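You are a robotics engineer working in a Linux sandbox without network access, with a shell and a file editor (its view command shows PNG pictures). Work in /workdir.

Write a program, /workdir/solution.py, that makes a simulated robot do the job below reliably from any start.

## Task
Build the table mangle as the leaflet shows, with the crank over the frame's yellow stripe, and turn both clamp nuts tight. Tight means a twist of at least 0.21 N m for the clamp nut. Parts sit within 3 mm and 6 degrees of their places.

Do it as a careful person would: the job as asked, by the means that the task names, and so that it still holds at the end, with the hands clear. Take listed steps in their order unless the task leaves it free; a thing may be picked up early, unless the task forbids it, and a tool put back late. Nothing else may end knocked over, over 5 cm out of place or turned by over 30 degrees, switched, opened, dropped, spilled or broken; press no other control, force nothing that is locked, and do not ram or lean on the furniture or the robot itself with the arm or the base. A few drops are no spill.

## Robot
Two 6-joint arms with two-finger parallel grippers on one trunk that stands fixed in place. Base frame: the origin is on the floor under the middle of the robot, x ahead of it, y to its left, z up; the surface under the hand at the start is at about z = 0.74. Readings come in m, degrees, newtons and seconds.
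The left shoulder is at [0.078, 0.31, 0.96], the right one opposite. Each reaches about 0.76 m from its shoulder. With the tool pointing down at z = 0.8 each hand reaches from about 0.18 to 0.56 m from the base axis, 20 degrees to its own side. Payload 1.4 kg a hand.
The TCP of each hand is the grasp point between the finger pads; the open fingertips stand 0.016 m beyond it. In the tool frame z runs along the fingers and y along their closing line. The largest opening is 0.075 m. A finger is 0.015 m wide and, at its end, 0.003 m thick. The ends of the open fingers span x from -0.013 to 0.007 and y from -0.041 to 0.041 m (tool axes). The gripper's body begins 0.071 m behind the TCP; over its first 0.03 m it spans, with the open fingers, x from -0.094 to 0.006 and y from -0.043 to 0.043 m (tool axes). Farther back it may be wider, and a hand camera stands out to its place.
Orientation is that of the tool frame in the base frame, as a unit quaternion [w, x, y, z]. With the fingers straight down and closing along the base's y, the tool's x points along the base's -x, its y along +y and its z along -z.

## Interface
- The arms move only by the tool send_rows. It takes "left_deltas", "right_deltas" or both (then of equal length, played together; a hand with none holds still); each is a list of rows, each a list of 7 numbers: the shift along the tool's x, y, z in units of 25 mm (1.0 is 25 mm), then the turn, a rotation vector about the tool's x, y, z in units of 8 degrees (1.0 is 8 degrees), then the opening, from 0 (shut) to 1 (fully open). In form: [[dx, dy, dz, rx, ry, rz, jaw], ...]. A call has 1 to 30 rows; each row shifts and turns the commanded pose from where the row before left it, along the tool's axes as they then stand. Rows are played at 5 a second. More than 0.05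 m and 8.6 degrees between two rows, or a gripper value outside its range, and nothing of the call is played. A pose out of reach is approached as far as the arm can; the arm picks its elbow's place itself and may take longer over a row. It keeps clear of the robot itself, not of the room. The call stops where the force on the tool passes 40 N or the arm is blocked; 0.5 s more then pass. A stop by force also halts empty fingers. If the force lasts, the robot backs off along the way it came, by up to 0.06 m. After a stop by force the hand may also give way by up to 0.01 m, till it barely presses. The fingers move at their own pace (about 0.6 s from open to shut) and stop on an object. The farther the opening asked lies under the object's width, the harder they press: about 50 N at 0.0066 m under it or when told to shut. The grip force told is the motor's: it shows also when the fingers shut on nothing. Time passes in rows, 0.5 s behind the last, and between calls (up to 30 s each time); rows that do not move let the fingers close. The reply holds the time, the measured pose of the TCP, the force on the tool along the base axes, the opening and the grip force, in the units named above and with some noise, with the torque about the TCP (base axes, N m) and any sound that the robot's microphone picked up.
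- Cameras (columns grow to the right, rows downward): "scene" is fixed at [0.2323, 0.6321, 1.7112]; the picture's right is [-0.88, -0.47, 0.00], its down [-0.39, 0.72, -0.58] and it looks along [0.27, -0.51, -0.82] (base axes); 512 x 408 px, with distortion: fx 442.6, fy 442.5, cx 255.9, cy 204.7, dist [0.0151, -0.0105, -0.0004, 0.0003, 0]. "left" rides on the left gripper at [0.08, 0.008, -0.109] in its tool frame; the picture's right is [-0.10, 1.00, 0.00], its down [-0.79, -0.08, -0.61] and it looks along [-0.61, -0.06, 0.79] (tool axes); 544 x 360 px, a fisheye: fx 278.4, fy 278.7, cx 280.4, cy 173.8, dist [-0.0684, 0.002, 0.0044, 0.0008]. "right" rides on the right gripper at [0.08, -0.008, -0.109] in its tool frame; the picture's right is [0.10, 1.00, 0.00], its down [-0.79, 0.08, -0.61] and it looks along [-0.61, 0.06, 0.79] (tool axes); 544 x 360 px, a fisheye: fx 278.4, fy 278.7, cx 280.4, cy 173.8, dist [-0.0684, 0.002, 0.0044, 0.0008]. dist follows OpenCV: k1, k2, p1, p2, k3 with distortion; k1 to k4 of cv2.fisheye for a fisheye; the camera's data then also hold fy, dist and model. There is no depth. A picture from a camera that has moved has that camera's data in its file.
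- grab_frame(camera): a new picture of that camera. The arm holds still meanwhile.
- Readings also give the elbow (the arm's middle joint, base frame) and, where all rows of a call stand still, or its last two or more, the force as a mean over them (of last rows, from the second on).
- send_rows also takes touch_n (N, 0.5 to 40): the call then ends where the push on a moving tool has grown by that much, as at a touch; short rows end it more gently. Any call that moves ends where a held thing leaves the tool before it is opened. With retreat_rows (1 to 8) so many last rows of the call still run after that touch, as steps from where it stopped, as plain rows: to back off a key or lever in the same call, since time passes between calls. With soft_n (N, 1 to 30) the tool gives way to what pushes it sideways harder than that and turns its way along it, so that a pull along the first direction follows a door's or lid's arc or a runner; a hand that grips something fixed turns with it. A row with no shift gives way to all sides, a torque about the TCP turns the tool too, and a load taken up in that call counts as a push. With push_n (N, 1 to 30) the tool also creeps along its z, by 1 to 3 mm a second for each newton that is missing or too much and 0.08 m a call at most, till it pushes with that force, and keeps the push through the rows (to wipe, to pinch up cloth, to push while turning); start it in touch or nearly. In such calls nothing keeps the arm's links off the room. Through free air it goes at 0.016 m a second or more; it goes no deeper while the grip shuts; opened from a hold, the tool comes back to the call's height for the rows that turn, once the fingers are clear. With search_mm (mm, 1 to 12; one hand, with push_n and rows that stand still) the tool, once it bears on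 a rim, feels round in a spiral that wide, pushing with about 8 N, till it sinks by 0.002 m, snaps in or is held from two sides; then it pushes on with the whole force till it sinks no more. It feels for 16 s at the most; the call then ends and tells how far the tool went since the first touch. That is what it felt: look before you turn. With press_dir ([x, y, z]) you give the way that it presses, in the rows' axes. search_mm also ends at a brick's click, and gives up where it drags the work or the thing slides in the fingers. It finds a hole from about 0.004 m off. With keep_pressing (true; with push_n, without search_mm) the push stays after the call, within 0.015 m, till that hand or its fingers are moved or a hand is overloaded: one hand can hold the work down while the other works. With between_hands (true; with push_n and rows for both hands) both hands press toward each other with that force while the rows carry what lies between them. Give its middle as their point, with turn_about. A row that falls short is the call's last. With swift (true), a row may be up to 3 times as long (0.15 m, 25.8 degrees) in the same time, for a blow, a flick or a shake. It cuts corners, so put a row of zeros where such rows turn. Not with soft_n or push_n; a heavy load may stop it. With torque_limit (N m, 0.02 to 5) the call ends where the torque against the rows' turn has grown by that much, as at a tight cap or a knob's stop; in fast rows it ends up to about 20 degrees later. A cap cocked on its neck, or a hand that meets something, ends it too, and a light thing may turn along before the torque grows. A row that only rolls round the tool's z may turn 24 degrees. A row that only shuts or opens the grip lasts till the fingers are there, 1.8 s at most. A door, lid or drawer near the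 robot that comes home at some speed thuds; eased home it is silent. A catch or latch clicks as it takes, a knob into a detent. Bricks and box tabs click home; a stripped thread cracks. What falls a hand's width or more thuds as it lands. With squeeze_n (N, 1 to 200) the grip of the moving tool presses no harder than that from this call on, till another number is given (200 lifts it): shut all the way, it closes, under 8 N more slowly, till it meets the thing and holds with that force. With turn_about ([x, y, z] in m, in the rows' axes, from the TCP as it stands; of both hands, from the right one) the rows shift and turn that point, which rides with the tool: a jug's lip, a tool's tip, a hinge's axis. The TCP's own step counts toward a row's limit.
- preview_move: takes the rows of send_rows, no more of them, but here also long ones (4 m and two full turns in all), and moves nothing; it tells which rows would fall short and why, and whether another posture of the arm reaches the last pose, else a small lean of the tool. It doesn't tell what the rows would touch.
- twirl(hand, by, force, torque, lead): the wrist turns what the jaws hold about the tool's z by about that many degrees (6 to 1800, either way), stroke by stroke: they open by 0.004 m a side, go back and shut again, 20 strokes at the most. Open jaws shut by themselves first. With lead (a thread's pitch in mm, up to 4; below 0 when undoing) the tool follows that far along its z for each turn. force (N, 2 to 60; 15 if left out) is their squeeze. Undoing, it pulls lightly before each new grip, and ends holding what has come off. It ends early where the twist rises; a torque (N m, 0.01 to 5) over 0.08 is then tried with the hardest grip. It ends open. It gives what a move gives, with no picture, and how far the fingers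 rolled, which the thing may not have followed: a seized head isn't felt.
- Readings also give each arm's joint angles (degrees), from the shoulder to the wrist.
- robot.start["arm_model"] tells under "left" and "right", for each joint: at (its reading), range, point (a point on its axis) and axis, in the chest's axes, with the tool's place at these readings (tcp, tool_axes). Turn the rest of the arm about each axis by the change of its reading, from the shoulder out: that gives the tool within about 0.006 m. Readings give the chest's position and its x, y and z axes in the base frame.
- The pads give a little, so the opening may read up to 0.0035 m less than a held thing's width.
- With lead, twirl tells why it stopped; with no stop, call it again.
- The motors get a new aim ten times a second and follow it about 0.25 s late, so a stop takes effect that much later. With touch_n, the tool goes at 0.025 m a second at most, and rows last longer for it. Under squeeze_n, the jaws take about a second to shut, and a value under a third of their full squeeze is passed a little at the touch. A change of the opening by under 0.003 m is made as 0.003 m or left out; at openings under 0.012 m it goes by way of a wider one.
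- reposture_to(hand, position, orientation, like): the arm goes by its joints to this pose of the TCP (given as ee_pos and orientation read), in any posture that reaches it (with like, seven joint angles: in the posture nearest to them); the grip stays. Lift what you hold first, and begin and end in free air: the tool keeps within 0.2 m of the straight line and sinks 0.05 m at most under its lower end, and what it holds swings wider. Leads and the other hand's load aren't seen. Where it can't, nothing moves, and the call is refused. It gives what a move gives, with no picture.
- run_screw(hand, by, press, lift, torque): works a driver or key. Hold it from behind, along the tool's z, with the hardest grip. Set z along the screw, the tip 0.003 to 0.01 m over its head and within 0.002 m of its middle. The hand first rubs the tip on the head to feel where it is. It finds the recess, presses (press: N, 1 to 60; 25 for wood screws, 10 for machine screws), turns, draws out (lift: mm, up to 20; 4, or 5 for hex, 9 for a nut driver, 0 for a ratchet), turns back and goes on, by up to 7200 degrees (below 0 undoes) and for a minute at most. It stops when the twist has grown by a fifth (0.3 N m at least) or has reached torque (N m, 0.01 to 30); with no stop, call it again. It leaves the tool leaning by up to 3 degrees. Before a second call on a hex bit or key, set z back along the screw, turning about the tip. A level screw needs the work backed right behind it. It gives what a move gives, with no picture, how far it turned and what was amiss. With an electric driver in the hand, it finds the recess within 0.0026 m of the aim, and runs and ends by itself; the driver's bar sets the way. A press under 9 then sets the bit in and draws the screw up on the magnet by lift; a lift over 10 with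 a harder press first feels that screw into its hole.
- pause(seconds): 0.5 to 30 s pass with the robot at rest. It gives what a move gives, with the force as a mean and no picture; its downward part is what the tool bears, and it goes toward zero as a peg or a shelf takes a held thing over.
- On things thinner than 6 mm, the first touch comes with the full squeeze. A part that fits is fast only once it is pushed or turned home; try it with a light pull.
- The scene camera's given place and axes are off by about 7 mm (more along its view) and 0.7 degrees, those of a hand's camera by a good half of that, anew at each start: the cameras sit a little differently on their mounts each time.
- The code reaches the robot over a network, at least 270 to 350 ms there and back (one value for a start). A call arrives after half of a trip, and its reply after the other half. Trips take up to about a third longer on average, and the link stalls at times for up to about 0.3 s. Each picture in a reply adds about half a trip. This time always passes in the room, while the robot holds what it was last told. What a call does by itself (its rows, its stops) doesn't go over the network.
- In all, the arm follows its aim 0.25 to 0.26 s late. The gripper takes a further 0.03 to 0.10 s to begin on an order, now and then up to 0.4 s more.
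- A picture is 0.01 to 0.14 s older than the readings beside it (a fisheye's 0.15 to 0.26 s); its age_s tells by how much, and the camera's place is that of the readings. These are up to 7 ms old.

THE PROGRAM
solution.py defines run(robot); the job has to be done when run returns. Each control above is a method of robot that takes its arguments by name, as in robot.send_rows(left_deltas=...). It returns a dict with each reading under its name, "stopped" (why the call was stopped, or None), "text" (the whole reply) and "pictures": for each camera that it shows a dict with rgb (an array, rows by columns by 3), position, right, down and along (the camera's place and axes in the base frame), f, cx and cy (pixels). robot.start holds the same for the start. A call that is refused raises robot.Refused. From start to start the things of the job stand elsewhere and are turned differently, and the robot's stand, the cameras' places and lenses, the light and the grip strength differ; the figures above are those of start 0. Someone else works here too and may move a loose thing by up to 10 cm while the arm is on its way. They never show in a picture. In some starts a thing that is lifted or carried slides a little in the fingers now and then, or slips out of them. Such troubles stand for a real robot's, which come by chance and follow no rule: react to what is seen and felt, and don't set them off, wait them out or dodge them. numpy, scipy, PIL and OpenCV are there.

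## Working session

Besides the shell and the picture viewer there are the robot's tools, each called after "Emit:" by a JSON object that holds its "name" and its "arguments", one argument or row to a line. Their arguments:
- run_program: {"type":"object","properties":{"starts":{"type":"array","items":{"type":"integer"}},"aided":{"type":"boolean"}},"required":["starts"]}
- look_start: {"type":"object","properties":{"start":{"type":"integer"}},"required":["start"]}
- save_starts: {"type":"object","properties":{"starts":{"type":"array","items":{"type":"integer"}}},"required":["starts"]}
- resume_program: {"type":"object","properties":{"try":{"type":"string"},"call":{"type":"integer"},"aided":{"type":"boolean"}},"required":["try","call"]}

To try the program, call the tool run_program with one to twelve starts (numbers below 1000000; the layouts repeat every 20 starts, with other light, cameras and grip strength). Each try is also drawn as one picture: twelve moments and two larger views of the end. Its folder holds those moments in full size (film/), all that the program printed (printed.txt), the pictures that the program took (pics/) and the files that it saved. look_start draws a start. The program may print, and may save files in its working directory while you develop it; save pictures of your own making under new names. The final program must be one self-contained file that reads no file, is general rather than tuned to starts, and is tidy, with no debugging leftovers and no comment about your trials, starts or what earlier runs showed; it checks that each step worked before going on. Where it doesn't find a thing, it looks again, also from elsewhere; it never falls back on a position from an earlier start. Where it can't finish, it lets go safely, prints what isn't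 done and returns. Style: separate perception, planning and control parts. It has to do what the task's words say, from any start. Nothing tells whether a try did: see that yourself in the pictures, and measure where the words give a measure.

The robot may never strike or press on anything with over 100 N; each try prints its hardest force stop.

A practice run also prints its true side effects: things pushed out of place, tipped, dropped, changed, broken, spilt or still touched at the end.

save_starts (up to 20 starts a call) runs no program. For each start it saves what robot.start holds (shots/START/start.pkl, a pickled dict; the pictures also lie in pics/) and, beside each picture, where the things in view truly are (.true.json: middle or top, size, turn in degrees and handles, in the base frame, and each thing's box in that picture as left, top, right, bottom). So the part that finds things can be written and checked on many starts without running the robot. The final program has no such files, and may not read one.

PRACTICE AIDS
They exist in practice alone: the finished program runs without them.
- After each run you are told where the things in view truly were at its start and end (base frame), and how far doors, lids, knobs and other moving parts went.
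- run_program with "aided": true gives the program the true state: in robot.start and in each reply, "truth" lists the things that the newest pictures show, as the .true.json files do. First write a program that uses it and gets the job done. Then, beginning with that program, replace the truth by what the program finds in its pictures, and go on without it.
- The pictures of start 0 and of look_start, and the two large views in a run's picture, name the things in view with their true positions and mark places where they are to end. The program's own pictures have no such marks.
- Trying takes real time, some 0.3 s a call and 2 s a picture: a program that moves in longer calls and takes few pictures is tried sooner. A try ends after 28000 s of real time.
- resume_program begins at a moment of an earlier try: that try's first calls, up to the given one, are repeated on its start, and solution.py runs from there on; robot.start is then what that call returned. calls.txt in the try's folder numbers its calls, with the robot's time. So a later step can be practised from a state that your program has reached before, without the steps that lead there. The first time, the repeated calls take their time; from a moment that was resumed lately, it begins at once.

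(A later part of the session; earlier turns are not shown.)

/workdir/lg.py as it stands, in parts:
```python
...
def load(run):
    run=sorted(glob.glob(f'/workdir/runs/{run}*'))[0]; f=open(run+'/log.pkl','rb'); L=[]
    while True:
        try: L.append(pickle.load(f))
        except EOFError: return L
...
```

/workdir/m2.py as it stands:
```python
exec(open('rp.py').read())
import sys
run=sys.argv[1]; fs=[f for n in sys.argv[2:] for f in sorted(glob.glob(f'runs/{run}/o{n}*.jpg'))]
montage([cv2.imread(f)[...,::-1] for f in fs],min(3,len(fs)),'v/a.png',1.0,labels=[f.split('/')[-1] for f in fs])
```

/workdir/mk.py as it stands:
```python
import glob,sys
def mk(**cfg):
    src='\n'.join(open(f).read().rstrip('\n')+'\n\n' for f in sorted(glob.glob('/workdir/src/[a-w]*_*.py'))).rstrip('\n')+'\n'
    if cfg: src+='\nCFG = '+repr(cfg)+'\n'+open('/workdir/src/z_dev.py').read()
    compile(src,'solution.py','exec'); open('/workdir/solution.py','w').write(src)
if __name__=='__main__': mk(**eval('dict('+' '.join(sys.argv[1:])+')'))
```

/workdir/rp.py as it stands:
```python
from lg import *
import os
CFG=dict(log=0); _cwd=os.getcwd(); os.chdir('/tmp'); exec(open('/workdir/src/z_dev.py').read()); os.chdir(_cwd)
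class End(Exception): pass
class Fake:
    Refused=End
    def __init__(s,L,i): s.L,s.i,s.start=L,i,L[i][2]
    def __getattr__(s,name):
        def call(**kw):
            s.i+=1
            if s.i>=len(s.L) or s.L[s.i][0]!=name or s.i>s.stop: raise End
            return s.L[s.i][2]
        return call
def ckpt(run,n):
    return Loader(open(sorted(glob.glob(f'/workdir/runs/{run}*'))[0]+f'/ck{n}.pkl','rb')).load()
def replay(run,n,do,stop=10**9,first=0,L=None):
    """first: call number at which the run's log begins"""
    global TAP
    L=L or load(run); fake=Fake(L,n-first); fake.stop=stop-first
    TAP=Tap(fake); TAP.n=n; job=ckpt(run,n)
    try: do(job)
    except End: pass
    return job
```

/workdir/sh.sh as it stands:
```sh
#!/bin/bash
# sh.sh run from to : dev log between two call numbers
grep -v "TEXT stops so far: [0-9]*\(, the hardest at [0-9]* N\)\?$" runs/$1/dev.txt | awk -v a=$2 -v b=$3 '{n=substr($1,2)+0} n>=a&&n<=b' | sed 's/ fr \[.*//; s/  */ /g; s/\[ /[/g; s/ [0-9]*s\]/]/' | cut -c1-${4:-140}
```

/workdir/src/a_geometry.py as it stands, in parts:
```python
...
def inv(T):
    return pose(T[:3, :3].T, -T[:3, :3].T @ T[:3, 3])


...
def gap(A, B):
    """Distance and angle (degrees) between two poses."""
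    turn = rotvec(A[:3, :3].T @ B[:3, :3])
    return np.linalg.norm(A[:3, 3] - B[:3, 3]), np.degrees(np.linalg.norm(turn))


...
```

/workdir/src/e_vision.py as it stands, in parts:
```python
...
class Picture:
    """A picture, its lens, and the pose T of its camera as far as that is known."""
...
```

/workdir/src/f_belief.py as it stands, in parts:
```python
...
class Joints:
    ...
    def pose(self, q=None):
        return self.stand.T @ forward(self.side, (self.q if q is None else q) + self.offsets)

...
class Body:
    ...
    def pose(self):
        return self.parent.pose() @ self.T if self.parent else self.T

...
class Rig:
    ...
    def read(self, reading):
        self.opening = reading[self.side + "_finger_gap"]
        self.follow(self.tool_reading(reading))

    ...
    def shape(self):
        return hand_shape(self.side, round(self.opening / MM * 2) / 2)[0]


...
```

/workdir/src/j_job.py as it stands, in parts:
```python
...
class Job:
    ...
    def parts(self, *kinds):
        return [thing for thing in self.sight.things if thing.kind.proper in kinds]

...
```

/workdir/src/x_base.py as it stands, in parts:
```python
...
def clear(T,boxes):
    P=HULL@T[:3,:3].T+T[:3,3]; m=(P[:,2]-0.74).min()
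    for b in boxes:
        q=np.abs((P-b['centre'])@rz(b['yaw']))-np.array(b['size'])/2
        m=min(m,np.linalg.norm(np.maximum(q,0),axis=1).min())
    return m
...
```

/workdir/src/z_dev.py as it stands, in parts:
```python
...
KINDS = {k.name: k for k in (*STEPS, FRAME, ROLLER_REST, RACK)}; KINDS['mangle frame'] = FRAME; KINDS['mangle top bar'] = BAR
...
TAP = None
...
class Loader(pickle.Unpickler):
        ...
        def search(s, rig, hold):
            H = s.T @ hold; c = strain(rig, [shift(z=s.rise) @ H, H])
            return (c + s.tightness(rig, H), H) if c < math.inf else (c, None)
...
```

```bash
cd /workdir; python m2.py 044_start52 191 195 197 202 206 212 217 222 >/dev/null; cp v/a.png v/b.png; python - <<'EOF'
exec(open('/workdir/rp.py').read())
L=load('044_start52')
print(len(L))
for i,(n,kw,r) in enumerate(L):
    if n=='grab_frame' and i+147 in (191,195,197,202,206,212,217,253,255,259,261):
        print(i+147,[(t['centre'],t['yaw'],t['tilt']) for t in r.get('truth',[]) if t['name'] in('rubber spring',) and t['centre'][1]>-.3])
ims=[]
for i in (253,255,259,261):
    for j in (i,i+1):
        n,kw,r=L[j-147] if j-147<len(L) else L[-1]
        if n=='grab_frame':
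            p=r['pictures'][kw['camera']]; ims.append(p['rgb'][60:300,130:430])
import cv2
cv2.imwrite('v/c.png',cv2.resize(np.hstack(ims[:2]),None,fx=3,fy=3,interpolation=cv2.INTER_CUBIC)[...,::-1])
EOF
```

```text
122
191 [([0.254, -0.048, 0.749], 59.0, 90)]
195 [([0.254, -0.048, 0.789], 59.0, 91)]
197 [([0.271, -0.026, 0.795], 0.0, 90)]
202 [([0.276, -0.026, 0.749], 1.0, 90)]
206 [([0.276, -0.026, 0.749], 1.0, 90)]
212 [([0.32, -0.124, 0.799], 163.0, 162)]
217 [([0.329, -0.125, 0.748], 164.0, 180)]
255 [([0.329, -0.125, 0.748], 164.0, 180)]
259 [([0.329, -0.125, 0.748], 164.0, 180)]
261 [([0.329, -0.125, 0.748], 164.0, 180)]
```

View /workdir/v/b.png

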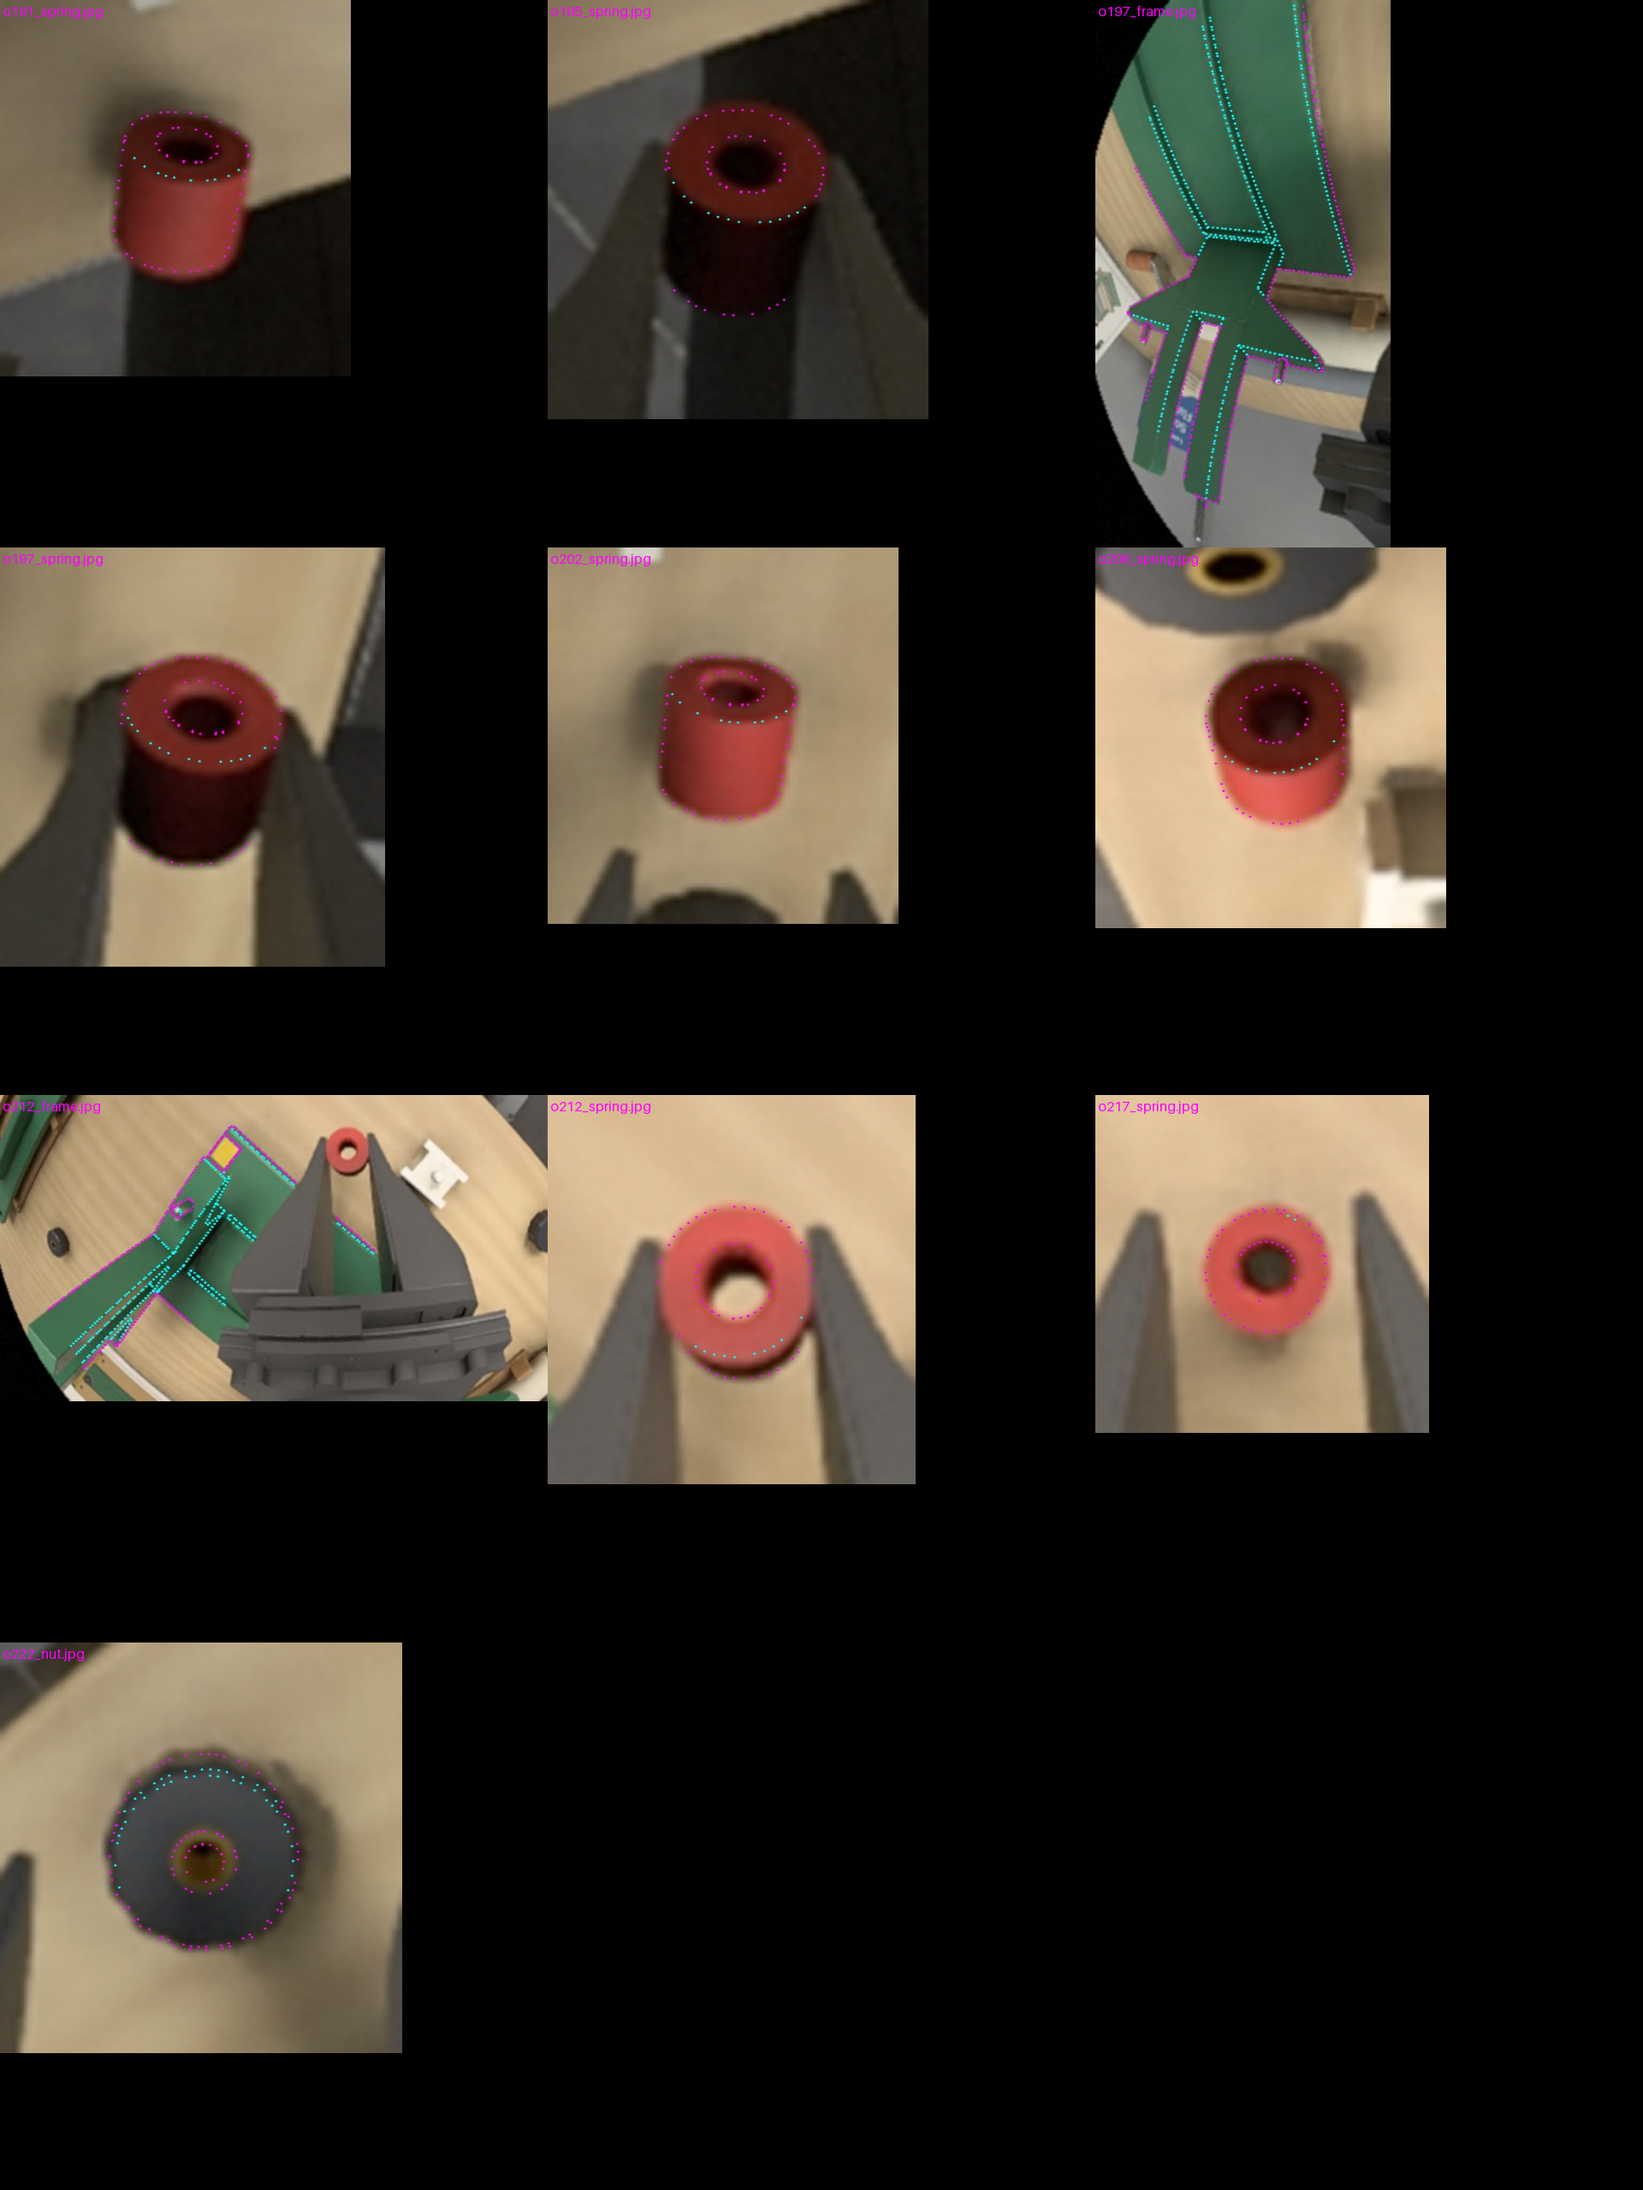

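View /workdir/v/c.png

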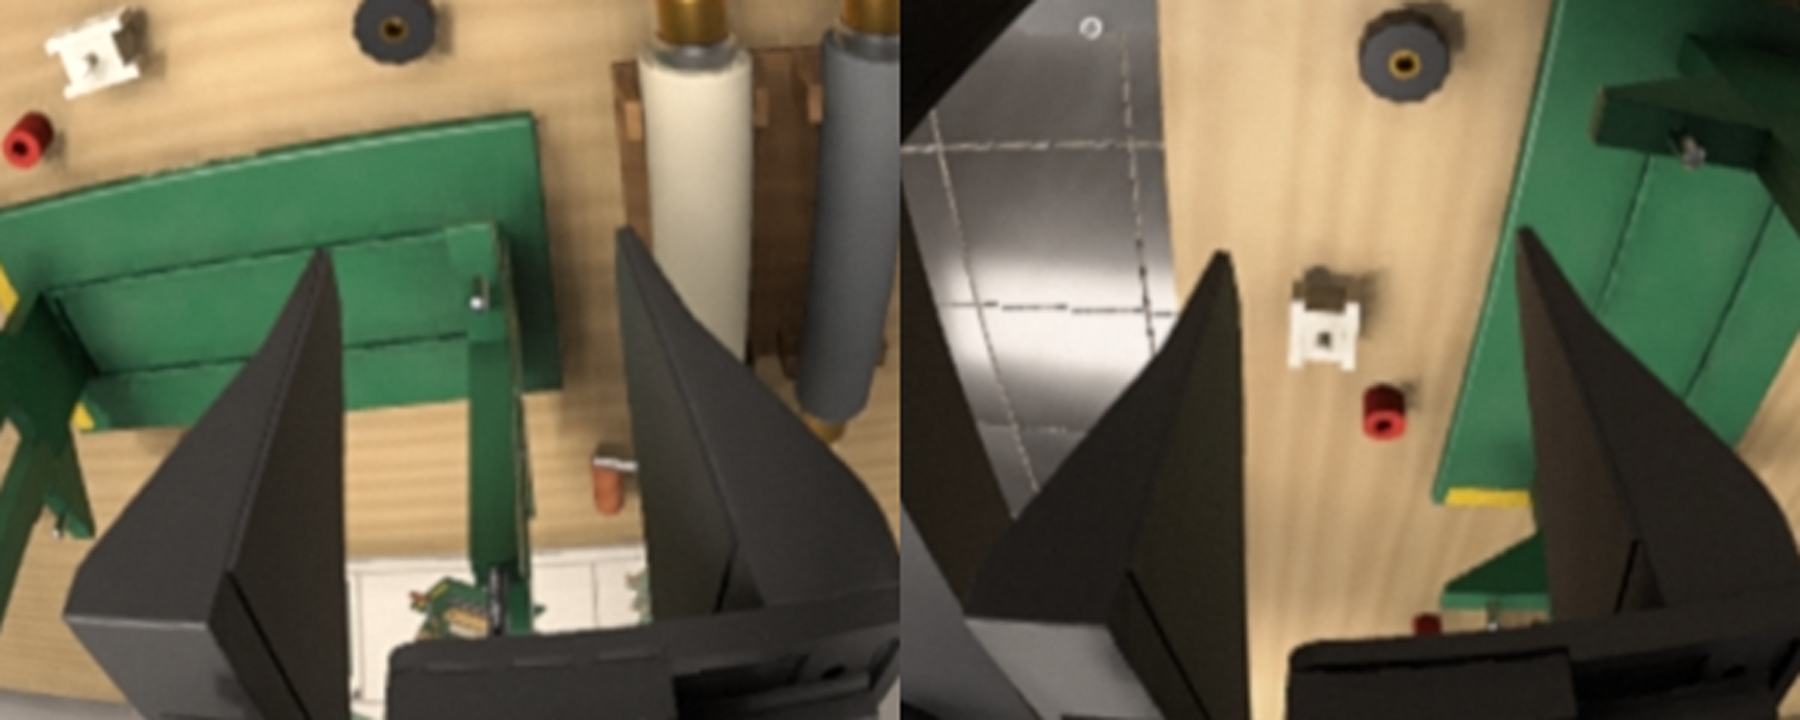

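```bash
cd /workdir; cat >> src/z_dev.py <<'EOF'

def forget(job, n, *names):
    TAP.n = n
    for arm in job.arms: arm.read(TAP.start); arm.order = arm.joints.q.copy(); arm.jaw = arm.opening; arm.held = None
    for part in job.parts(*(KINDS[name] for name in names)): part.lost = True; part.tried.clear()
EOF
python mk.py "ck='/workdir/runs/044_start52/ck202.pkl', do='forget(job, 268, \"rubber spring\", \"clamp nut\", \"bearing block\"); print(job.build())'"
```

```text
(no output)
```

Emit:
{"name": "resume_program", "arguments": {
  "try": "044_start52",
  "call": 268,
  "aided": true
}}

```text
start 52: the program ran to its end; ended at 2791 s after 666 calls; force stops 0; side effects: none; picture: runs/045_start52/film.png
truly, at the start (base frame, m): mangle frame middle [0.501, -0.086, 0.836], turned -94.0 degrees; crank roller middle [0.469, 0.122, 0.759], turned 0.0 degrees; pressure roller middle [0.436, 0.211, 0.766], turned 0.0 degrees; drip pan middle [0.394, 0.391, 0.75], turned 69.0 degrees; mangle top bar middle [0.523, -0.39, 0.768], turned -15.0 degrees; bearing block middle [0.277, -0.126, 0.753], turned 63.0 degrees; feed board middle [0.481, -0.544, 0.758], turned -15.0 degrees; rubber spring middle [0.37, -0.259, 0.748], turned -156.0 degrees; bearing block middle [0.375, -0.14, 0.753], turned -24.0 degrees; feed board middle [0.5, -0.472, 0.758], turned -15.0 degrees; rubber spring middle [0.334, -0.008, 0.748], turned -96.0 degrees; clamp nut middle [0.575, -0.288, 0.747], turned -72.0 degrees; clamp nut middle [0.371, -0.062, 0.747], turned -168.0 degrees; roller rest middle [0.436, 0.176, 0.754], turned -90.0 degrees; ribbed board middle [0.503, -0.462, 0.747], turned -105.0 degrees
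truly, at the end (base frame, m): mangle frame middle [0.438, -0.056, 0.836], turned -92.0 degrees; crank roller middle [0.419, -0.087, 0.81], turned -92.0 degrees; pressure roller middle [0.438, -0.055, 0.86], turned -92.0 degrees; drip pan middle [0.437, -0.055, 0.762], turned -92.0 degrees; mangle top bar middle [0.439, -0.055, 0.922], turned 88.0 degrees; bearing block middle [0.434, -0.166, 0.885], turned 88.0 degrees; feed board middle [0.494, -0.058, 0.826], turned 88.0 degrees; rubber spring middle [0.443, 0.055, 0.898], turned -150.0 degrees; bearing block middle [0.442, 0.055, 0.885], turned 88.0 degrees; feed board middle [0.381, -0.054, 0.826], turned 88.0 degrees; rubber spring middle [0.434, -0.166, 0.898], turned 109.0 degrees; clamp nut middle [0.42, 0.055, 0.923], turned -40.0 degrees; clamp nut middle [0.456, -0.166, 0.923], turned -39.0 degrees; ribbed board middle [0.503, -0.463, 0.747], turned -105.0 degrees; roller rest middle [0.436, 0.177, 0.754], turned -90.0 degrees
[293 872s] SETBACK a bearing block has moved
[303 917s] SETBACK the fingers didn't get round a bearing block
[309 932s] SETBACK a bearing block isn't where it was
[360 1084s] SETBACK a bearing block isn't where it was set down
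[629 1871s] SETBACK a feed board doesn't sit in its place
[629 1871s] SETBACK no way to bring a feed board
[682 2027s] SETBACK a top bar doesn't sit in its place
None
[934 2790s] NOTE fitted 12 tight 2
[934 2790s] end, cpu 153
```

```bash
cd /workdir; ./sh.sh 045_start52 286 362 190 | grep -v "spot . frame" | grep -v turn_to | head -64
```

```text
[286] stock rubbe 1.16/1.11,0.40 ? | rubbe 1.11/0.28,0.26 ? | clamp 1.24/1.16 ? | clamp 1.16/ ? | beari 0.94/ ? | beari 0.57/0.56? lie1 ?
[286] close_ups bearing block
[290] stock beari 0.65/0.53? lie3 ?
[290] ===== set_upright bearing block
[290] ===== carry bearing block right (30, 0, -7) cost 5.4
[290] take bearing block right (30, 0, -7) cost 5.4
[293] spot r bearing block True sc 0.26 n 132 su 3.3 mo [-3. -0.1 2.6 -0. 0.2 -0. ] / sc 0.53 n 104 su 1.5 mo [-8.4 2. 0.5 0. 0.1 -0.9] 
[293] SETBACK a bearing block has moved
[293] ===== set_upright bearing block
[293] ===== carry bearing block right (-15, 0, -3) cost 5.6
[293] take bearing block right (-15, 0, -3) cost 5.6
[296] spot r bearing block False sc 0.23 n 66 su 3.3 mo [-6.2 -1.8 -1.4 -0.2 0.1 0.4] / sc 0.35 n 97 su 2.2 mo [13.2 -1.7 0.9 0. 0.1 0.3] 
[296] look_around right bearing block
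[298] spot r bearing block True sc 0.40 n 73 su 3.3 mo [4. -3.5 1.3 -0.1 -0.1 -0.3] / sc 0.41 n 68 su 0.7 
[303] align 2 calls, miss [2.6 -2.8 12.6]
[303] SETBACK the fingers didn't get round a bearing block
[303] ===== set_upright bearing block
[303] ===== carry bearing block right (0, 0, -5) cost 6.7
[303] take bearing block right (0, 0, -5) cost 6.7
[305] spot r bearing block False sc 0.15 n 72 su 1.1 / sc 0.32 n 137 su 2.9 mo [13.1 4.7 2.2 -0. 0.1 0.2] 
[305] look_around right bearing block
[307] spot r bearing block False sc 0.17 n 87 su 2.8 / sc 0.24 n 90 su 1.1 mo [4.5 1.6 1.1 -0. 0.1 1.1] 
[309] spot r bearing block False sc 0.34 n 55 su 3.3 mo [4. -0.9 2.3 -0.3 -0. 0.2] / sc 0.30 n 58 su 1.2 
[309] SETBACK a bearing block isn't where it was
[309] survey
[327] stock beari 0.50/0.48? lie1 ?
[327] close_ups bearing block
[331] stock beari 0.63/0.57? lie3 ?
[331] ===== set_upright bearing block
[331] ===== carry bearing block right (15, 0, -6) cost 4.4
[331] take bearing block right (15, 0, -6) cost 4.4
[334] spot r bearing block True sc 0.44 n 70 su 3.3 mo [-3.2 1.8 1.9 -0. 0.1 -0.2] / sc 0.44 n 66 su 0.8 
[336] jaws right 33.3 F 26.9
[338] spot r bearing block True sc 0.27 n 79 su 2.0 / sc 0.29 n 106 su 2.2 
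[338] set_down right right (15, 0, -6) cost 4.4
[340] spot r bearing block True sc 0.34 n 167 su 2.3 / sc 0.37 n 95 su 2.3 
[341] lower [0.6 -0.3 -2.8]
[341] let_go right
[343] jaws right 39.1 F 0.1
[345] spot r bearing block True sc 0.32 n 159 su 1.3 / sc 0.32 n 159 su 0.6 
[345] ===== set_upright bearing block
[345] ===== carry bearing block right (30, 0, -7) cost 6.5
[345] take bearing block right (30, 0, -7) cost 6.5
[348] spot r bearing block True sc 0.42 n 106 su 3.7 mo [-3.2 0.2 2. -0.1 0.2 -0.4] / sc 0.50 n 112 su 1.0 mo [-5.8 -0. -0.1 -0.1 0. -1.5] 
[350] align 1 calls, miss [0.3 -0.5 -0.1]
[351] jaws right 33.4 F 26.9
[353] spot r bearing block True sc 0.25 n 99 su 1.0 / sc 0.31 n 120 su 3.3 mo [6.9 -0.2 2.7 -0.3 -20.5 -0.7] 
[353] set_down right right (30, 0, -7) cost 6.5
[355] spot r bearing block True sc 0.33 n 99 su 1.5 / sc 0.38 n 99 su 0.6 mo [0.9 0.3 -0. -2.5 -1.4 2.2] 
[356] lower [0.3 -1.1 3.8]
[356] let_go right
[358] jaws right 39.3 F 0.0
[360] spot r bearing block False sc 0.34 n 99 su 5.1 mo [4.5 -10.8 0.5 -0.1 -0. -2.3] / sc 0.37 n 96 su 1.9 
[360] SETBACK a bearing block isn't where it was set down
[360] survey
```

```bash
cd /workdir; ./sh.sh 045_start52 612 700 190 | grep -v "turn_to\|rub" | head -70
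```

```text
[614] spot r feed board True sc 0.79 n 210 su 4.7 mo [-0.3 -0. 0.4 -0.2 1.4 -0.1] / sc 0.26 n 243 su 3.4 mo [-4.3 3.6 10.1 5.8 10.5 -3.4] 
[616] align 2 calls, miss [-0.5 0.3 -1.4] [0.1 0.3 -1.4]
[617] spot r feed board True sc 0.81 n 208 su 1.1 
[618] rest [0.5 -1. -3.2] [-0.1 -1. -4.8]
[619] rest [0.4 -0.1 1.1] [0.4 -0.1 0.8]
[620] home [0.7 0.8 1.1] [0.7 0.8 0.8]
[621] spot r feed board True sc 0.80 n 189 su 1.1 
[621] offset [2.2 1.8] ends [-1.2 1.7 0.6] [-1.2 1.8 1.8]
[621] let_go right frame
[623] jaws right 49.0 F 0.2
[625] spot r frame True sc 0.44 n 74 su 3.1 mo [-1.1 2.9 0. 0.1 -0. -0.2] 
[625] spot r feed board True sc 0.76 n 232 su 2.1 
[625] offset [1.4 3.8] ends [0.3 1.4 1.5] [0.3 0.7 3.8]
[627] spot r frame False sc 0.07 n 151 su 0.4 
[627] spot r feed board True sc 0.40 n 207 su 5.0 mo [-2.2 7. 4.3 2. 1.7 0.1] / sc 0.48 n 238 su 4.3 mo [-4. 10.3 -1.4 14.8 3.8 0.2] 
[627] offset [8.5 10.5] ends [-1.6 8.4 3.4] [-1.4 7.7 10.5]
[629] spot r feed board True sc 0.34 n 139 su 2.9 / sc 0.50 n 91 su 2.5 mo [-2.3 -9.3 2.7 3.2 0.8 1.3] 
[629] offset [8.8 8.5] ends [-2.4 -3.3 4.4] [-2.3 -8.5 8.5]
[629] spot r feed board True sc 0.34 n 139 su 2.9 / sc 0.50 n 91 su 2.5 mo [-2.3 -9.3 2.7 3.2 0.8 1.3] 
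[629] SETBACK a feed board doesn't sit in its place
[629] ===== fit_part feed board
[629] offset [8.8 8.5] ends [-2.4 -3.3 4.4] [-2.3 -8.5 8.5]
[629] SETBACK no way to bring a feed board
[629] survey
[638] spot l frame True sc 0.48 n 183 su 1.6 / sc 0.50 n 173 su 0.5 
[642] spot l frame True sc 0.55 n 262 su 1.8 / sc 0.56 n 263 su 0.8 
[645] spot r frame True sc 0.38 n 488 su 3.6 mo [2.5 -0.2 -1.7 -0.1 -0.6 -0.4] / sc 0.41 n 486 su 3.0 mo [2.4 0.2 -2. 0. -0.6 -0.4] 
[647] spot r frame True sc 0.48 n 370 su 4.2 mo [-0.2 -1.3 1.1 -0.3 0.6 0.2] / sc 0.49 n 371 su 3.9 mo [-0.2 -1.6 1.3 -0.3 0.7 0.3] 
[647] close_ups feed board
[649] spot r frame True sc 0.47 n 510 su 2.6 / sc 0.47 n 506 su 0.7 
[649] stock feed 0.82/0.40,0.23? ?
[649] close_ups feed board
[653] spot r frame True sc 0.49 n 303 su 2.7 / sc 0.50 n 306 su 1.3 
[653] stock feed 0.75/0.45,0.35? ?
[653] ===== fit_part feed board
[653] offset [1.1 1.4] ends [-0.4 0.6 0.1] [-0.4 1. 1.4]
[654] spot r frame True sc 0.53 n 301 su 2.2 / sc 0.54 n 292 su 1.6 
[654] spot r feed board True sc 0.57 n 82 su 0.9 
[654] offset [1.4 1.2] ends [-0.9 0.8 0.3] [-0.9 1.1 1.2]
[654] spot r feed board True sc 0.57 n 82 su 0.9 
[654] DONE feed board
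[654] ===== fit_part top bar
[654] offset [417.5 -154.3] ends [417.3 -11.2 -155.2] [248.4 202.8 -154.3]
[654] take top bar right (45, 0, 0) cost 3.3
[657] spot r top bar True sc 0.76 n 153 su 2.6 
[659] jaws right 13.9 F 46.5
[661] spot r top bar True sc 0.72 n 186 su 1.1 
[661] insert right right (45, 0, 0) cost 3.3
[665] spot r top bar True sc 0.71 n 187 su 0.5 
[666] align 1 calls, miss [0.9 -0.3 -0.9] [0.7 -0.3 -1.2]
[667] spot r top bar True sc 0.70 n 188 su 0.3 
[668] rest [1. 1.1 0.8] [0.9 1.1 1.4]
[672] rest [-0.3 1.5 1.9] [0.3 1.4 2.9]
[673] home [-0.7 1.3 0.5] [-0.4 1.3 2. ]
[674] spot r top bar True sc 0.74 n 190 su 1.1 
[674] offset [1.3 1.9] ends [-0.7 1.1 1. ] [-0.7 0.6 1.9]
[674] let_go right frame
[676] jaws right 18.8 F 0.1
[678] spot r top bar True sc 0.89 n 137 su 2.0 
[678] offset [2.6 4.1] ends [-1.6 2.1 3.2] [-1.6 2. 4.1]
[680] spot r top bar True sc 0.74 n 235 su 3.0 
[680] offset [2.4 2.4] ends [-2. 1.2 2.2] [-2. 1. 2.4]
[682] spot r top bar True sc 0.38 n 375 su 4.1 mo [0.4 -4.6 -3.5 2.6 -0.7 -0.2] / sc 0.38 n 372 su 1.5 
[682] offset [2. 2.6] ends [-1.1 -1.7 2.6] [-1.1 -1.2 2.4]
[682] spot r top bar True sc 0.38 n 375 su 4.1 mo [0.4 -4.6 -3.5 2.6 -0.7 -0.2] / sc 0.38 n 372 su 1.5 
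[682] SETBACK a top bar doesn't sit in its place
[682] ===== fit_part top bar
[682] offset [2. 2.6] ends [-1.1 -1.7 2.6] [-1.1 -1.2 2.4]
[683] spot r top bar True sc 0.40 n 373 su 0.9 / sc 0.40 n 378 su 0.2 
[683] offset [2.3 3.2] ends [-1.4 -1.9 3.2] [-1.4 -0.7 2.9]
```

```bash
cd /workdir; ./sh.sh 040_start53 360 374 190 | grep -v "turn_to\|rub"; echo; for r in runs/03[5-9]_* runs/040_*; do grep -A8 "let_go .* frame" $r/dev.txt | awk '/let_go/{k=1} /spot/{n=$5} /offset/&&k{print n, $4, $5, $6; k=0}'; done | tr -d '[]' | awk '{m=($2>$3)?$2:$3; if (m>2.8) print $1, $2, $3}' | sort | tr '\n' ';'
```

```text
[360] align 1 calls, miss [0.1 -0. -0.5] [0.4 -0. -0.7]
[361] spot r feed board True sc 0.55 n 200 su 0.7 err [0.6 0.9 0.7]
[362] rest [0.7 -0.2 -7.1] [0.7 -0.2 -5.8]
[363] rest [0.4 0.6 1.2] [0.5 0.6 0.6]
[364] home [0.9 1. 0.8] [0.6 1. 0.1]
[365] spot r feed board True sc 0.71 n 175 su 1.1 err [-0.1 1.2 0.1]
[365] offset [0.7 1.3] ends [-0.6 0.2 1.3] [-0.6 -0.1 0.2]
[365] let_go right frame
[367] jaws right 48.6 F 0.0
[369] spot r frame False sc 0.09 n 134 su 2.5 err [0.4 1.4 -0.2]
[369] spot r feed board True sc 0.14 n 179 su 3.5 mo [0.2 5.3 0.6 -0.8 1.4 -0.1] / sc 0.73 n 150 su 3.4 mo [-4.9 9.5 -10.1 0.2 1.7 -0.1] err [-5.6 -1.8 -7.3]
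[369] offset [6.1 -5.9] ends [2.3 -5.5 -9.4] [2.3 -5.6 -5.9]
[371] spot r feed board True sc 0.40 n 110 su 3.1 mo [-1.6 3.7 -1.8 -0.7 1.1 -0. ] / sc 0.00 n 0 su 0.0 err [-0.1 1.6 0.7]
[371] offset [1. 0.8] ends [-1. -0.1 -0.1] [-1. 0.2 0.8]
[373] spot r frame True sc 0.54 n 348 su 2.1 / sc 0.55 n 355 su 1.8 err [0.4 1.5 -0.2]
[373] spot r feed board True sc 0.62 n 28 su 1.0 err [3.1 2.5 1.8]
[373] offset [4.3 3.9] ends [-1.9 3.9 3.9] [-1.9 2.6 -1.1]
[373] spot r feed board True sc 0.62 n 28 su 1.0 err [3.1 2.5 1.8]
[373] SETBACK a feed board doesn't sit in its place
[373] ===== fit_part feed board
[373] offset [4.3 3.9] ends [-1.9 3.9 3.9] [-1.9 2.6 -1.1]
[373] end, cpu 72

clamp 1.5 3.2;clamp 3.1 2.6;feed 1.5 3.6;feed 6.1 -5.9;feed 7.4 9.6;pressure 0.9 3.6;pressure 1.1 3.6;pressure 1.5 3.;pressure 1.8 5.8;pressure 1.9 10.1;rubber 1.3 3.2;rubber 1.6 3.1;rubber 2.4 3.1;rubber 2.5 3.1;rubber 3.1 2.5;rubber 3.4 2.5;rubber 3.7 2.;rubber 3.8 2.9;rubber 4. 2.1;top 4.1 1.7;
```

```bash
cd /workdir; python m2.py 040_start53 365 369 371 373 >/dev/null; python - <<'EOF'
exec(open('/workdir/rp.py').read())
L=load('040_start53')
for i in range(364,374):
    n,kw,r=L[i]
    print(i,n,r.get('time'),np.round(np.array(r['right_ee_pos'])*1e3,1) if 'right_ee_pos' in r else '', [ (round(p.get('age_s',0),2),np.round(np.array(p['position'])*1e3,1)) for p in r.get('pictures',{}).values()], [(t['centre'],t['tilt']) for t in r.get('truth',[]) if t['name']=='feed board'] if n=='grab_frame' else '')
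EOF
```

```text
364 send_rows 1031.5 [486.4  24.2 835.3] [] 
365 grab_frame None  [(0.16, array([500.1, -95.9, 898.9]))] [([0.481, 0.033, 0.827], 1), ([0.368, 0.03, 0.826], 0)]
366 send_rows 1034.0 [486.5  24.3 835.8] [] 
367 send_rows 1035.5 [488.6  25.  836.7] [] 
368 send_rows 1036.9 [489.4  23.5 868.2] [] 
369 grab_frame None  [(0.16, array([505.3, -94.7, 934.9]))] [([0.481, 0.033, 0.826], 0), ([0.368, 0.03, 0.826], 0)]
370 send_rows 1043.7 [424.9  33.9 957.1] [] 
371 grab_frame None  [(0.17, array([ 307.4,   20.2, 1024.7]))] [([0.481, 0.033, 0.826], 0), ([0.368, 0.03, 0.826], 0)]
372 send_rows 1047.1 [344.3 -73.9 963.3] [] 
373 grab_frame None  [(0.16, array([ 243.5, -160.9,  991.6]))] [([0.481, 0.033, 0.826], 0), ([0.368, 0.03, 0.826], 0)]
```

View /workdir/v/a.png

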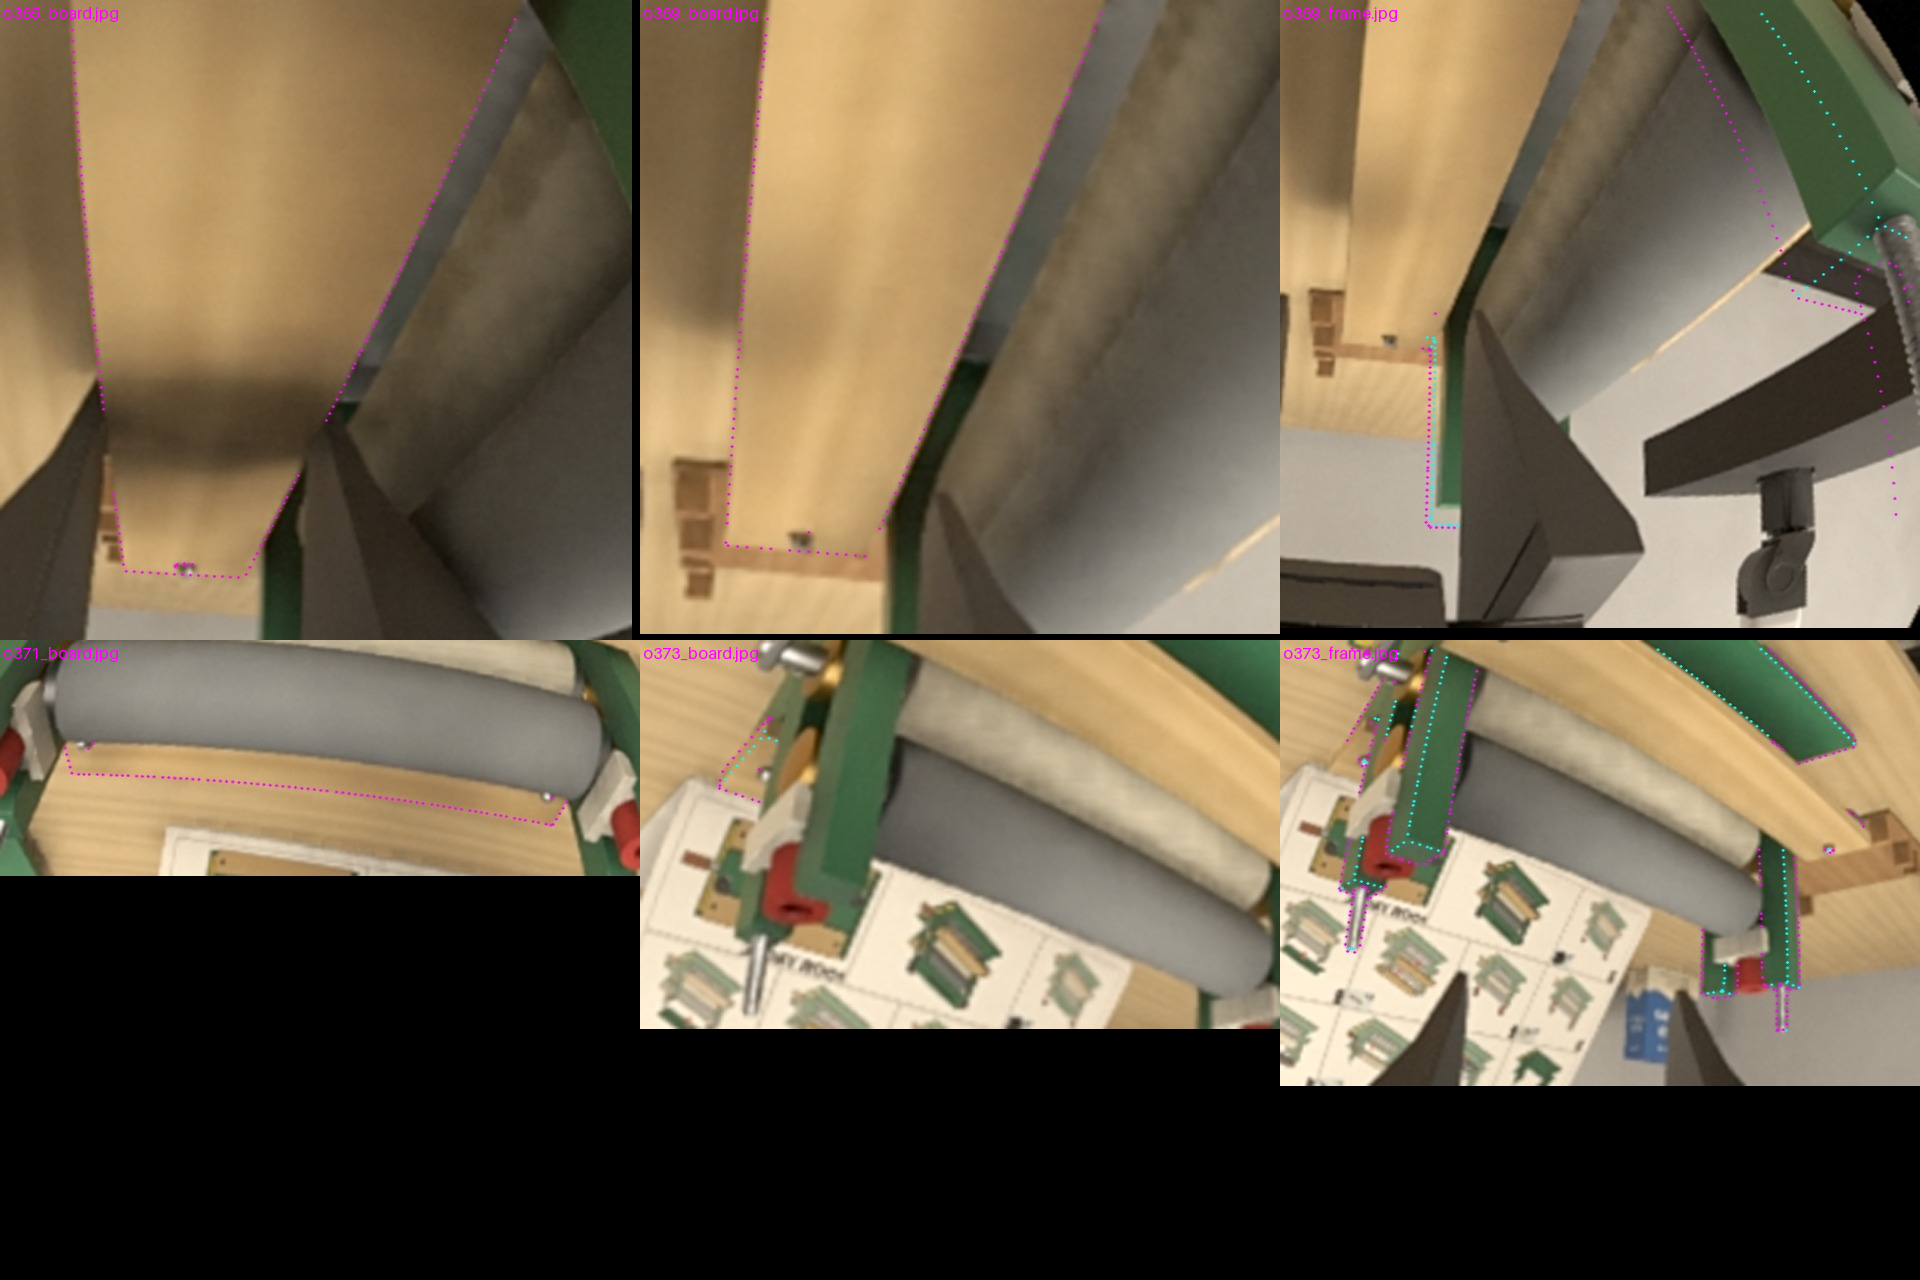

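```bash
cd /workdir; grep -n "class Rig" -A48 src/f_belief.py | head -80; cat > s14.py <<'EOF'
exec(open('/workdir/rp.py').read())
import glob,re,sys
rows=[]
for d in sorted(glob.glob('/workdir/runs/040_*')):
    run=d.split('/')[-1]; L=load(run); txt=open(d+'/dev.txt').read().split('\n')
    st=L[0][2]; mount={}
    def ee(r,s):
        w,x,y,z=r[s+'_orientation']; return pose(Rotation.from_quat([x,y,z,w]).as_matrix(),r[s+'_ee_pos'])
    for s in ('left','right'): mount[s]=inv(ee(st,s))@Picture(st['pictures'][s]).T
    last=st
    for i,(n,kw,r) in enumerate(L):
        if n=='send_rows': last=r
        if n=='grab_frame':
            s=kw['camera']; P=Picture(r['pictures'][s]).T; g=gap(P,ee(last,s)@mount[s])
            ls=[l for l in txt if l.startswith(f'[{i} ') and 'spot' in l]
            su=[float(re.search(r'su ([\d.]+)',l).group(1)) for l in ls if ' frame ' in l[:40]]
            rows.append((g[0]*1e3,g[1],run,i,max(su,default=0),any('frame False' in l for l in ls)))
a=np.array([(r[0],r[1],r[4],r[5]) for r in rows])
print(len(a),np.percentile(a[:,0],[50,75,90,97,99,100]),np.round(np.percentile(a[:,1],[50,75,90,97,99,100]),2).tolist())
for lo,hi in ((0,.5),(.5,1),(1,2),(2,4),(4,99)):
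    m=(a[:,0]>=lo)&(a[:,0]<hi); print(lo,hi,m.sum(),'su>3: %.2f'%np.mean(a[m,2]>3),'miss %.2f'%a[m,3].mean())
print([(round(r[0],1),round(r[1],1),r[2][-2:],r[3],r[4],r[5]) for r in sorted(rows,key=lambda r:-r[0])[:14]])
print([(round(r[0],1),round(r[1],1),r[2][-2:],r[3],r[4]) for r in rows if r[5]])
EOF
python s14.py
```

```text
120:class Rig:
121-    """Where one hand and its camera truly are, given the arm's readings."""
122-
123-    PLAY = spread(1.0, 0.2)
124-
125-    def __init__(self, belief, side, reading):
126-        self.side = side
127-        self.joints = Joints(belief, side)
128-        self.hand = Body(belief, self.joints, np.eye(4), self.PLAY)
129-        self.mount = inv(self.tool_reading(reading)) @ Picture(reading["pictures"][side]).T
130-        self.camera = Body(belief, self.hand, self.mount, spread(np.array([2.5, 2.5, 4.5]), 0.3))
131-        self.read(reading)
132-
133-    def tool_reading(self, reading):
134-        w, *xyz = reading[self.side + "_orientation"]
135-        return pose(Rotation.from_quat([*xyz, w]).as_matrix(), reading[self.side + "_ee_pos"])
136-
137-    def read(self, reading):
138-        self.opening = reading[self.side + "_finger_gap"]
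139-        self.follow(self.tool_reading(reading))
140-
141-    def follow(self, T):
142-        """Takes the tool's pose as read. The play of the links changes as the arm moves."""
143-        distance, angle = gap(forward(self.side, self.joints.q), T)
144-        q = inverse(self.side, T)
145-        self.joints.q = self.joints.q if q is None else q
146-        if distance > 0.5 * MM or angle > 0.3:
147-            keep = math.exp(-(distance + 2 * MM * angle + 3 * MM) / 0.2)
148-            J = np.zeros((6, Belief.SIZE))
149-            J[:, self.hand.at] = keep * np.eye(6)
150-            self.hand.T = screw(keep * unscrew(self.hand.T))
151-            self.hand.belief.rewrite(self.hand.at, J, (1 - keep ** 2) * self.PLAY)
152-
153-    def tool_at(self, q):
154-        return self.joints.pose(q) @ self.hand.T
155-
156-    def joints_for(self, T):
157-        """The readings at which the tool truly is at T, or None."""
158-        q = inverse(self.side, inv(self.joints.stand.T) @ T @ inv(self.hand.T))
159-        return None if q is None else q - self.joints.offsets
160-
161-    @property
162-    def shape(self):
163-        return hand_shape(self.side, round(self.opening / MM * 2) / 2)[0]
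164-
165-
166-class Thing(Body):
167-    """A thing of the job. It rides on the base, on a hand, or on the frame once it is fitted.
168-
956 [0.8 1.3 1.7 2.1 2.3 3.8] [0.12, 0.16, 0.2, 0.25, 0.29, 1.23]
0 0.5 237 su>3: 0.06 miss 0.00
0.5 1 337 su>3: 0.09 miss 0.00
1 2 332 su>3: 0.09 miss 0.00
2 4 50 su>3: 0.06 miss 0.04
4 99 0 su>3: nan miss nan
[(np.float64(3.8), np.float64(1.2), '53', 369, 2.5, True), (np.float64(2.9), np.float64(0.3), '41', 635, 0, False), (np.float64(2.6), np.float64(0.2), '63', 22, 0, False), (np.float64(2.5), np.float64(0.1), '68', 437, 0, False), (np.float64(2.5), np.float64(0.3), '63', 398, 3.1, False), (np.float64(2.5), np.float64(0.2), '68', 601, 2.4, False), (np.float64(2.4), np.float64(0.6), '63', 181, 3.8, False), (np.float64(2.4), np.float64(0.1), '68', 145, 0, False), (np.float64(2.4), np.float64(0.1), '68', 442, 0, False), (np.float64(2.3), np.float64(0.1), '41', 383, 0, False), (np.float64(2.3), np.float64(0.2), '68', 486, 0, False), (np.float64(2.3), np.float64(0.1), '63', 387, 0, False), (np.float64(2.3), np.float64(0.2), '68', 314, 2.9, False), (np.float64(2.3), np.float64(0.0), '68', 318, 0, False)]
[(np.float64(3.8), np.float64(1.2), '53', 369, 2.5), (np.float64(1.6), np.float64(0.1), '58', 407, 0.7), (np.float64(2.0), np.float64(0.1), '63', 375, 2.1)]
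numpy/_core/fromnumeric.py:3860: RuntimeWarning: Mean of empty slice.
  return _methods._mean(a, axis=axis, dtype=dtype,
numpy/_core/_methods.py:144: RuntimeWarning: invalid value encountered in scalar divide
  ret = ret.dtype.type(ret / rcount)
/workdir/s14.py:21: RuntimeWarning: Mean of empty slice.
  m=(a[:,0]>=lo)&(a[:,0]<hi); print(lo,hi,m.sum(),'su>3: %.2f'%np.mean(a[m,2]>3),'miss %.2f'%a[m,3].mean())
```

```bash
cd /workdir; ./sh.sh 040_start63 371 379 170 | grep -v rub;  ./sh.sh 040_start58 405 410 170; python - <<'EOF'
import cv2,numpy as np
ims=[cv2.imread(f) for f in ('/workdir/runs/040_start63/o375_frame.jpg','/workdir/runs/040_start58/o407_frame.jpg','/workdir/runs/045_start52/o627_frame.jpg')]
ims=[cv2.resize(i,None,fx=480/i.shape[0],fy=480/i.shape[0]) for i in ims]
cv2.imwrite('/workdir/v/a.png',np.hstack(ims))
EOF
```

```text
[371] spot r feed board True sc 0.73 n 184 su 0.5 err [1.3 0.5 -1.7]
[371] offset [1.6 -0.6] ends [-0.7 1.5 -0.6] [-0.7 1.1 -1.6]
[371] let_go right frame
[373] jaws right 49.0 F 0.1
[375] spot r frame False sc 0.23 n 196 su 2.1 err [0.5 1.8 -0.1]
[375] spot r feed board True sc 0.73 n 205 su 2.1 err [1.3 0.9 0.7]
[375] offset [0.6 0.7] ends [-0. 0.6 0.7] [-0. -0.1 -0.1]
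[375] spot r feed board True sc 0.73 n 205 su 2.1 err [1.3 0.9 0.7]
[375] DONE feed board (array([-1., -57., 86.]), 0, 0)
[375] ===== fit_part feed board
[375] offset [517.8 -67.6] ends [500.3 133.6 -67.6] [332.7 -80.1 -68.8]
[375] take feed board right (30, -20, -4) cost 6.6
[378] spot r feed board True sc 0.66 n 200 su 2.4 err [1.8 -1.5 0.5]
[405] rest [0.7 0.8 0.2] [1.2 0.8 -0.1]
[406] home [0.4 0.6 0.5] [0.5 0.6 -0.8]
[407] spot r frame False sc 0.20 n 59 su 0.7 err [0.8 -0.1 -0.1]
[407] spot r feed board True sc 0.82 n 199 su 1.0 err [0.5 -0.4 -0.8]
[407] offset [1.2 0.9] ends [1.2 0.2 0.9] [1.2 0.4 -1.2]
[407] let_go right frame
[409] jaws right 49.0 F 0.2
```

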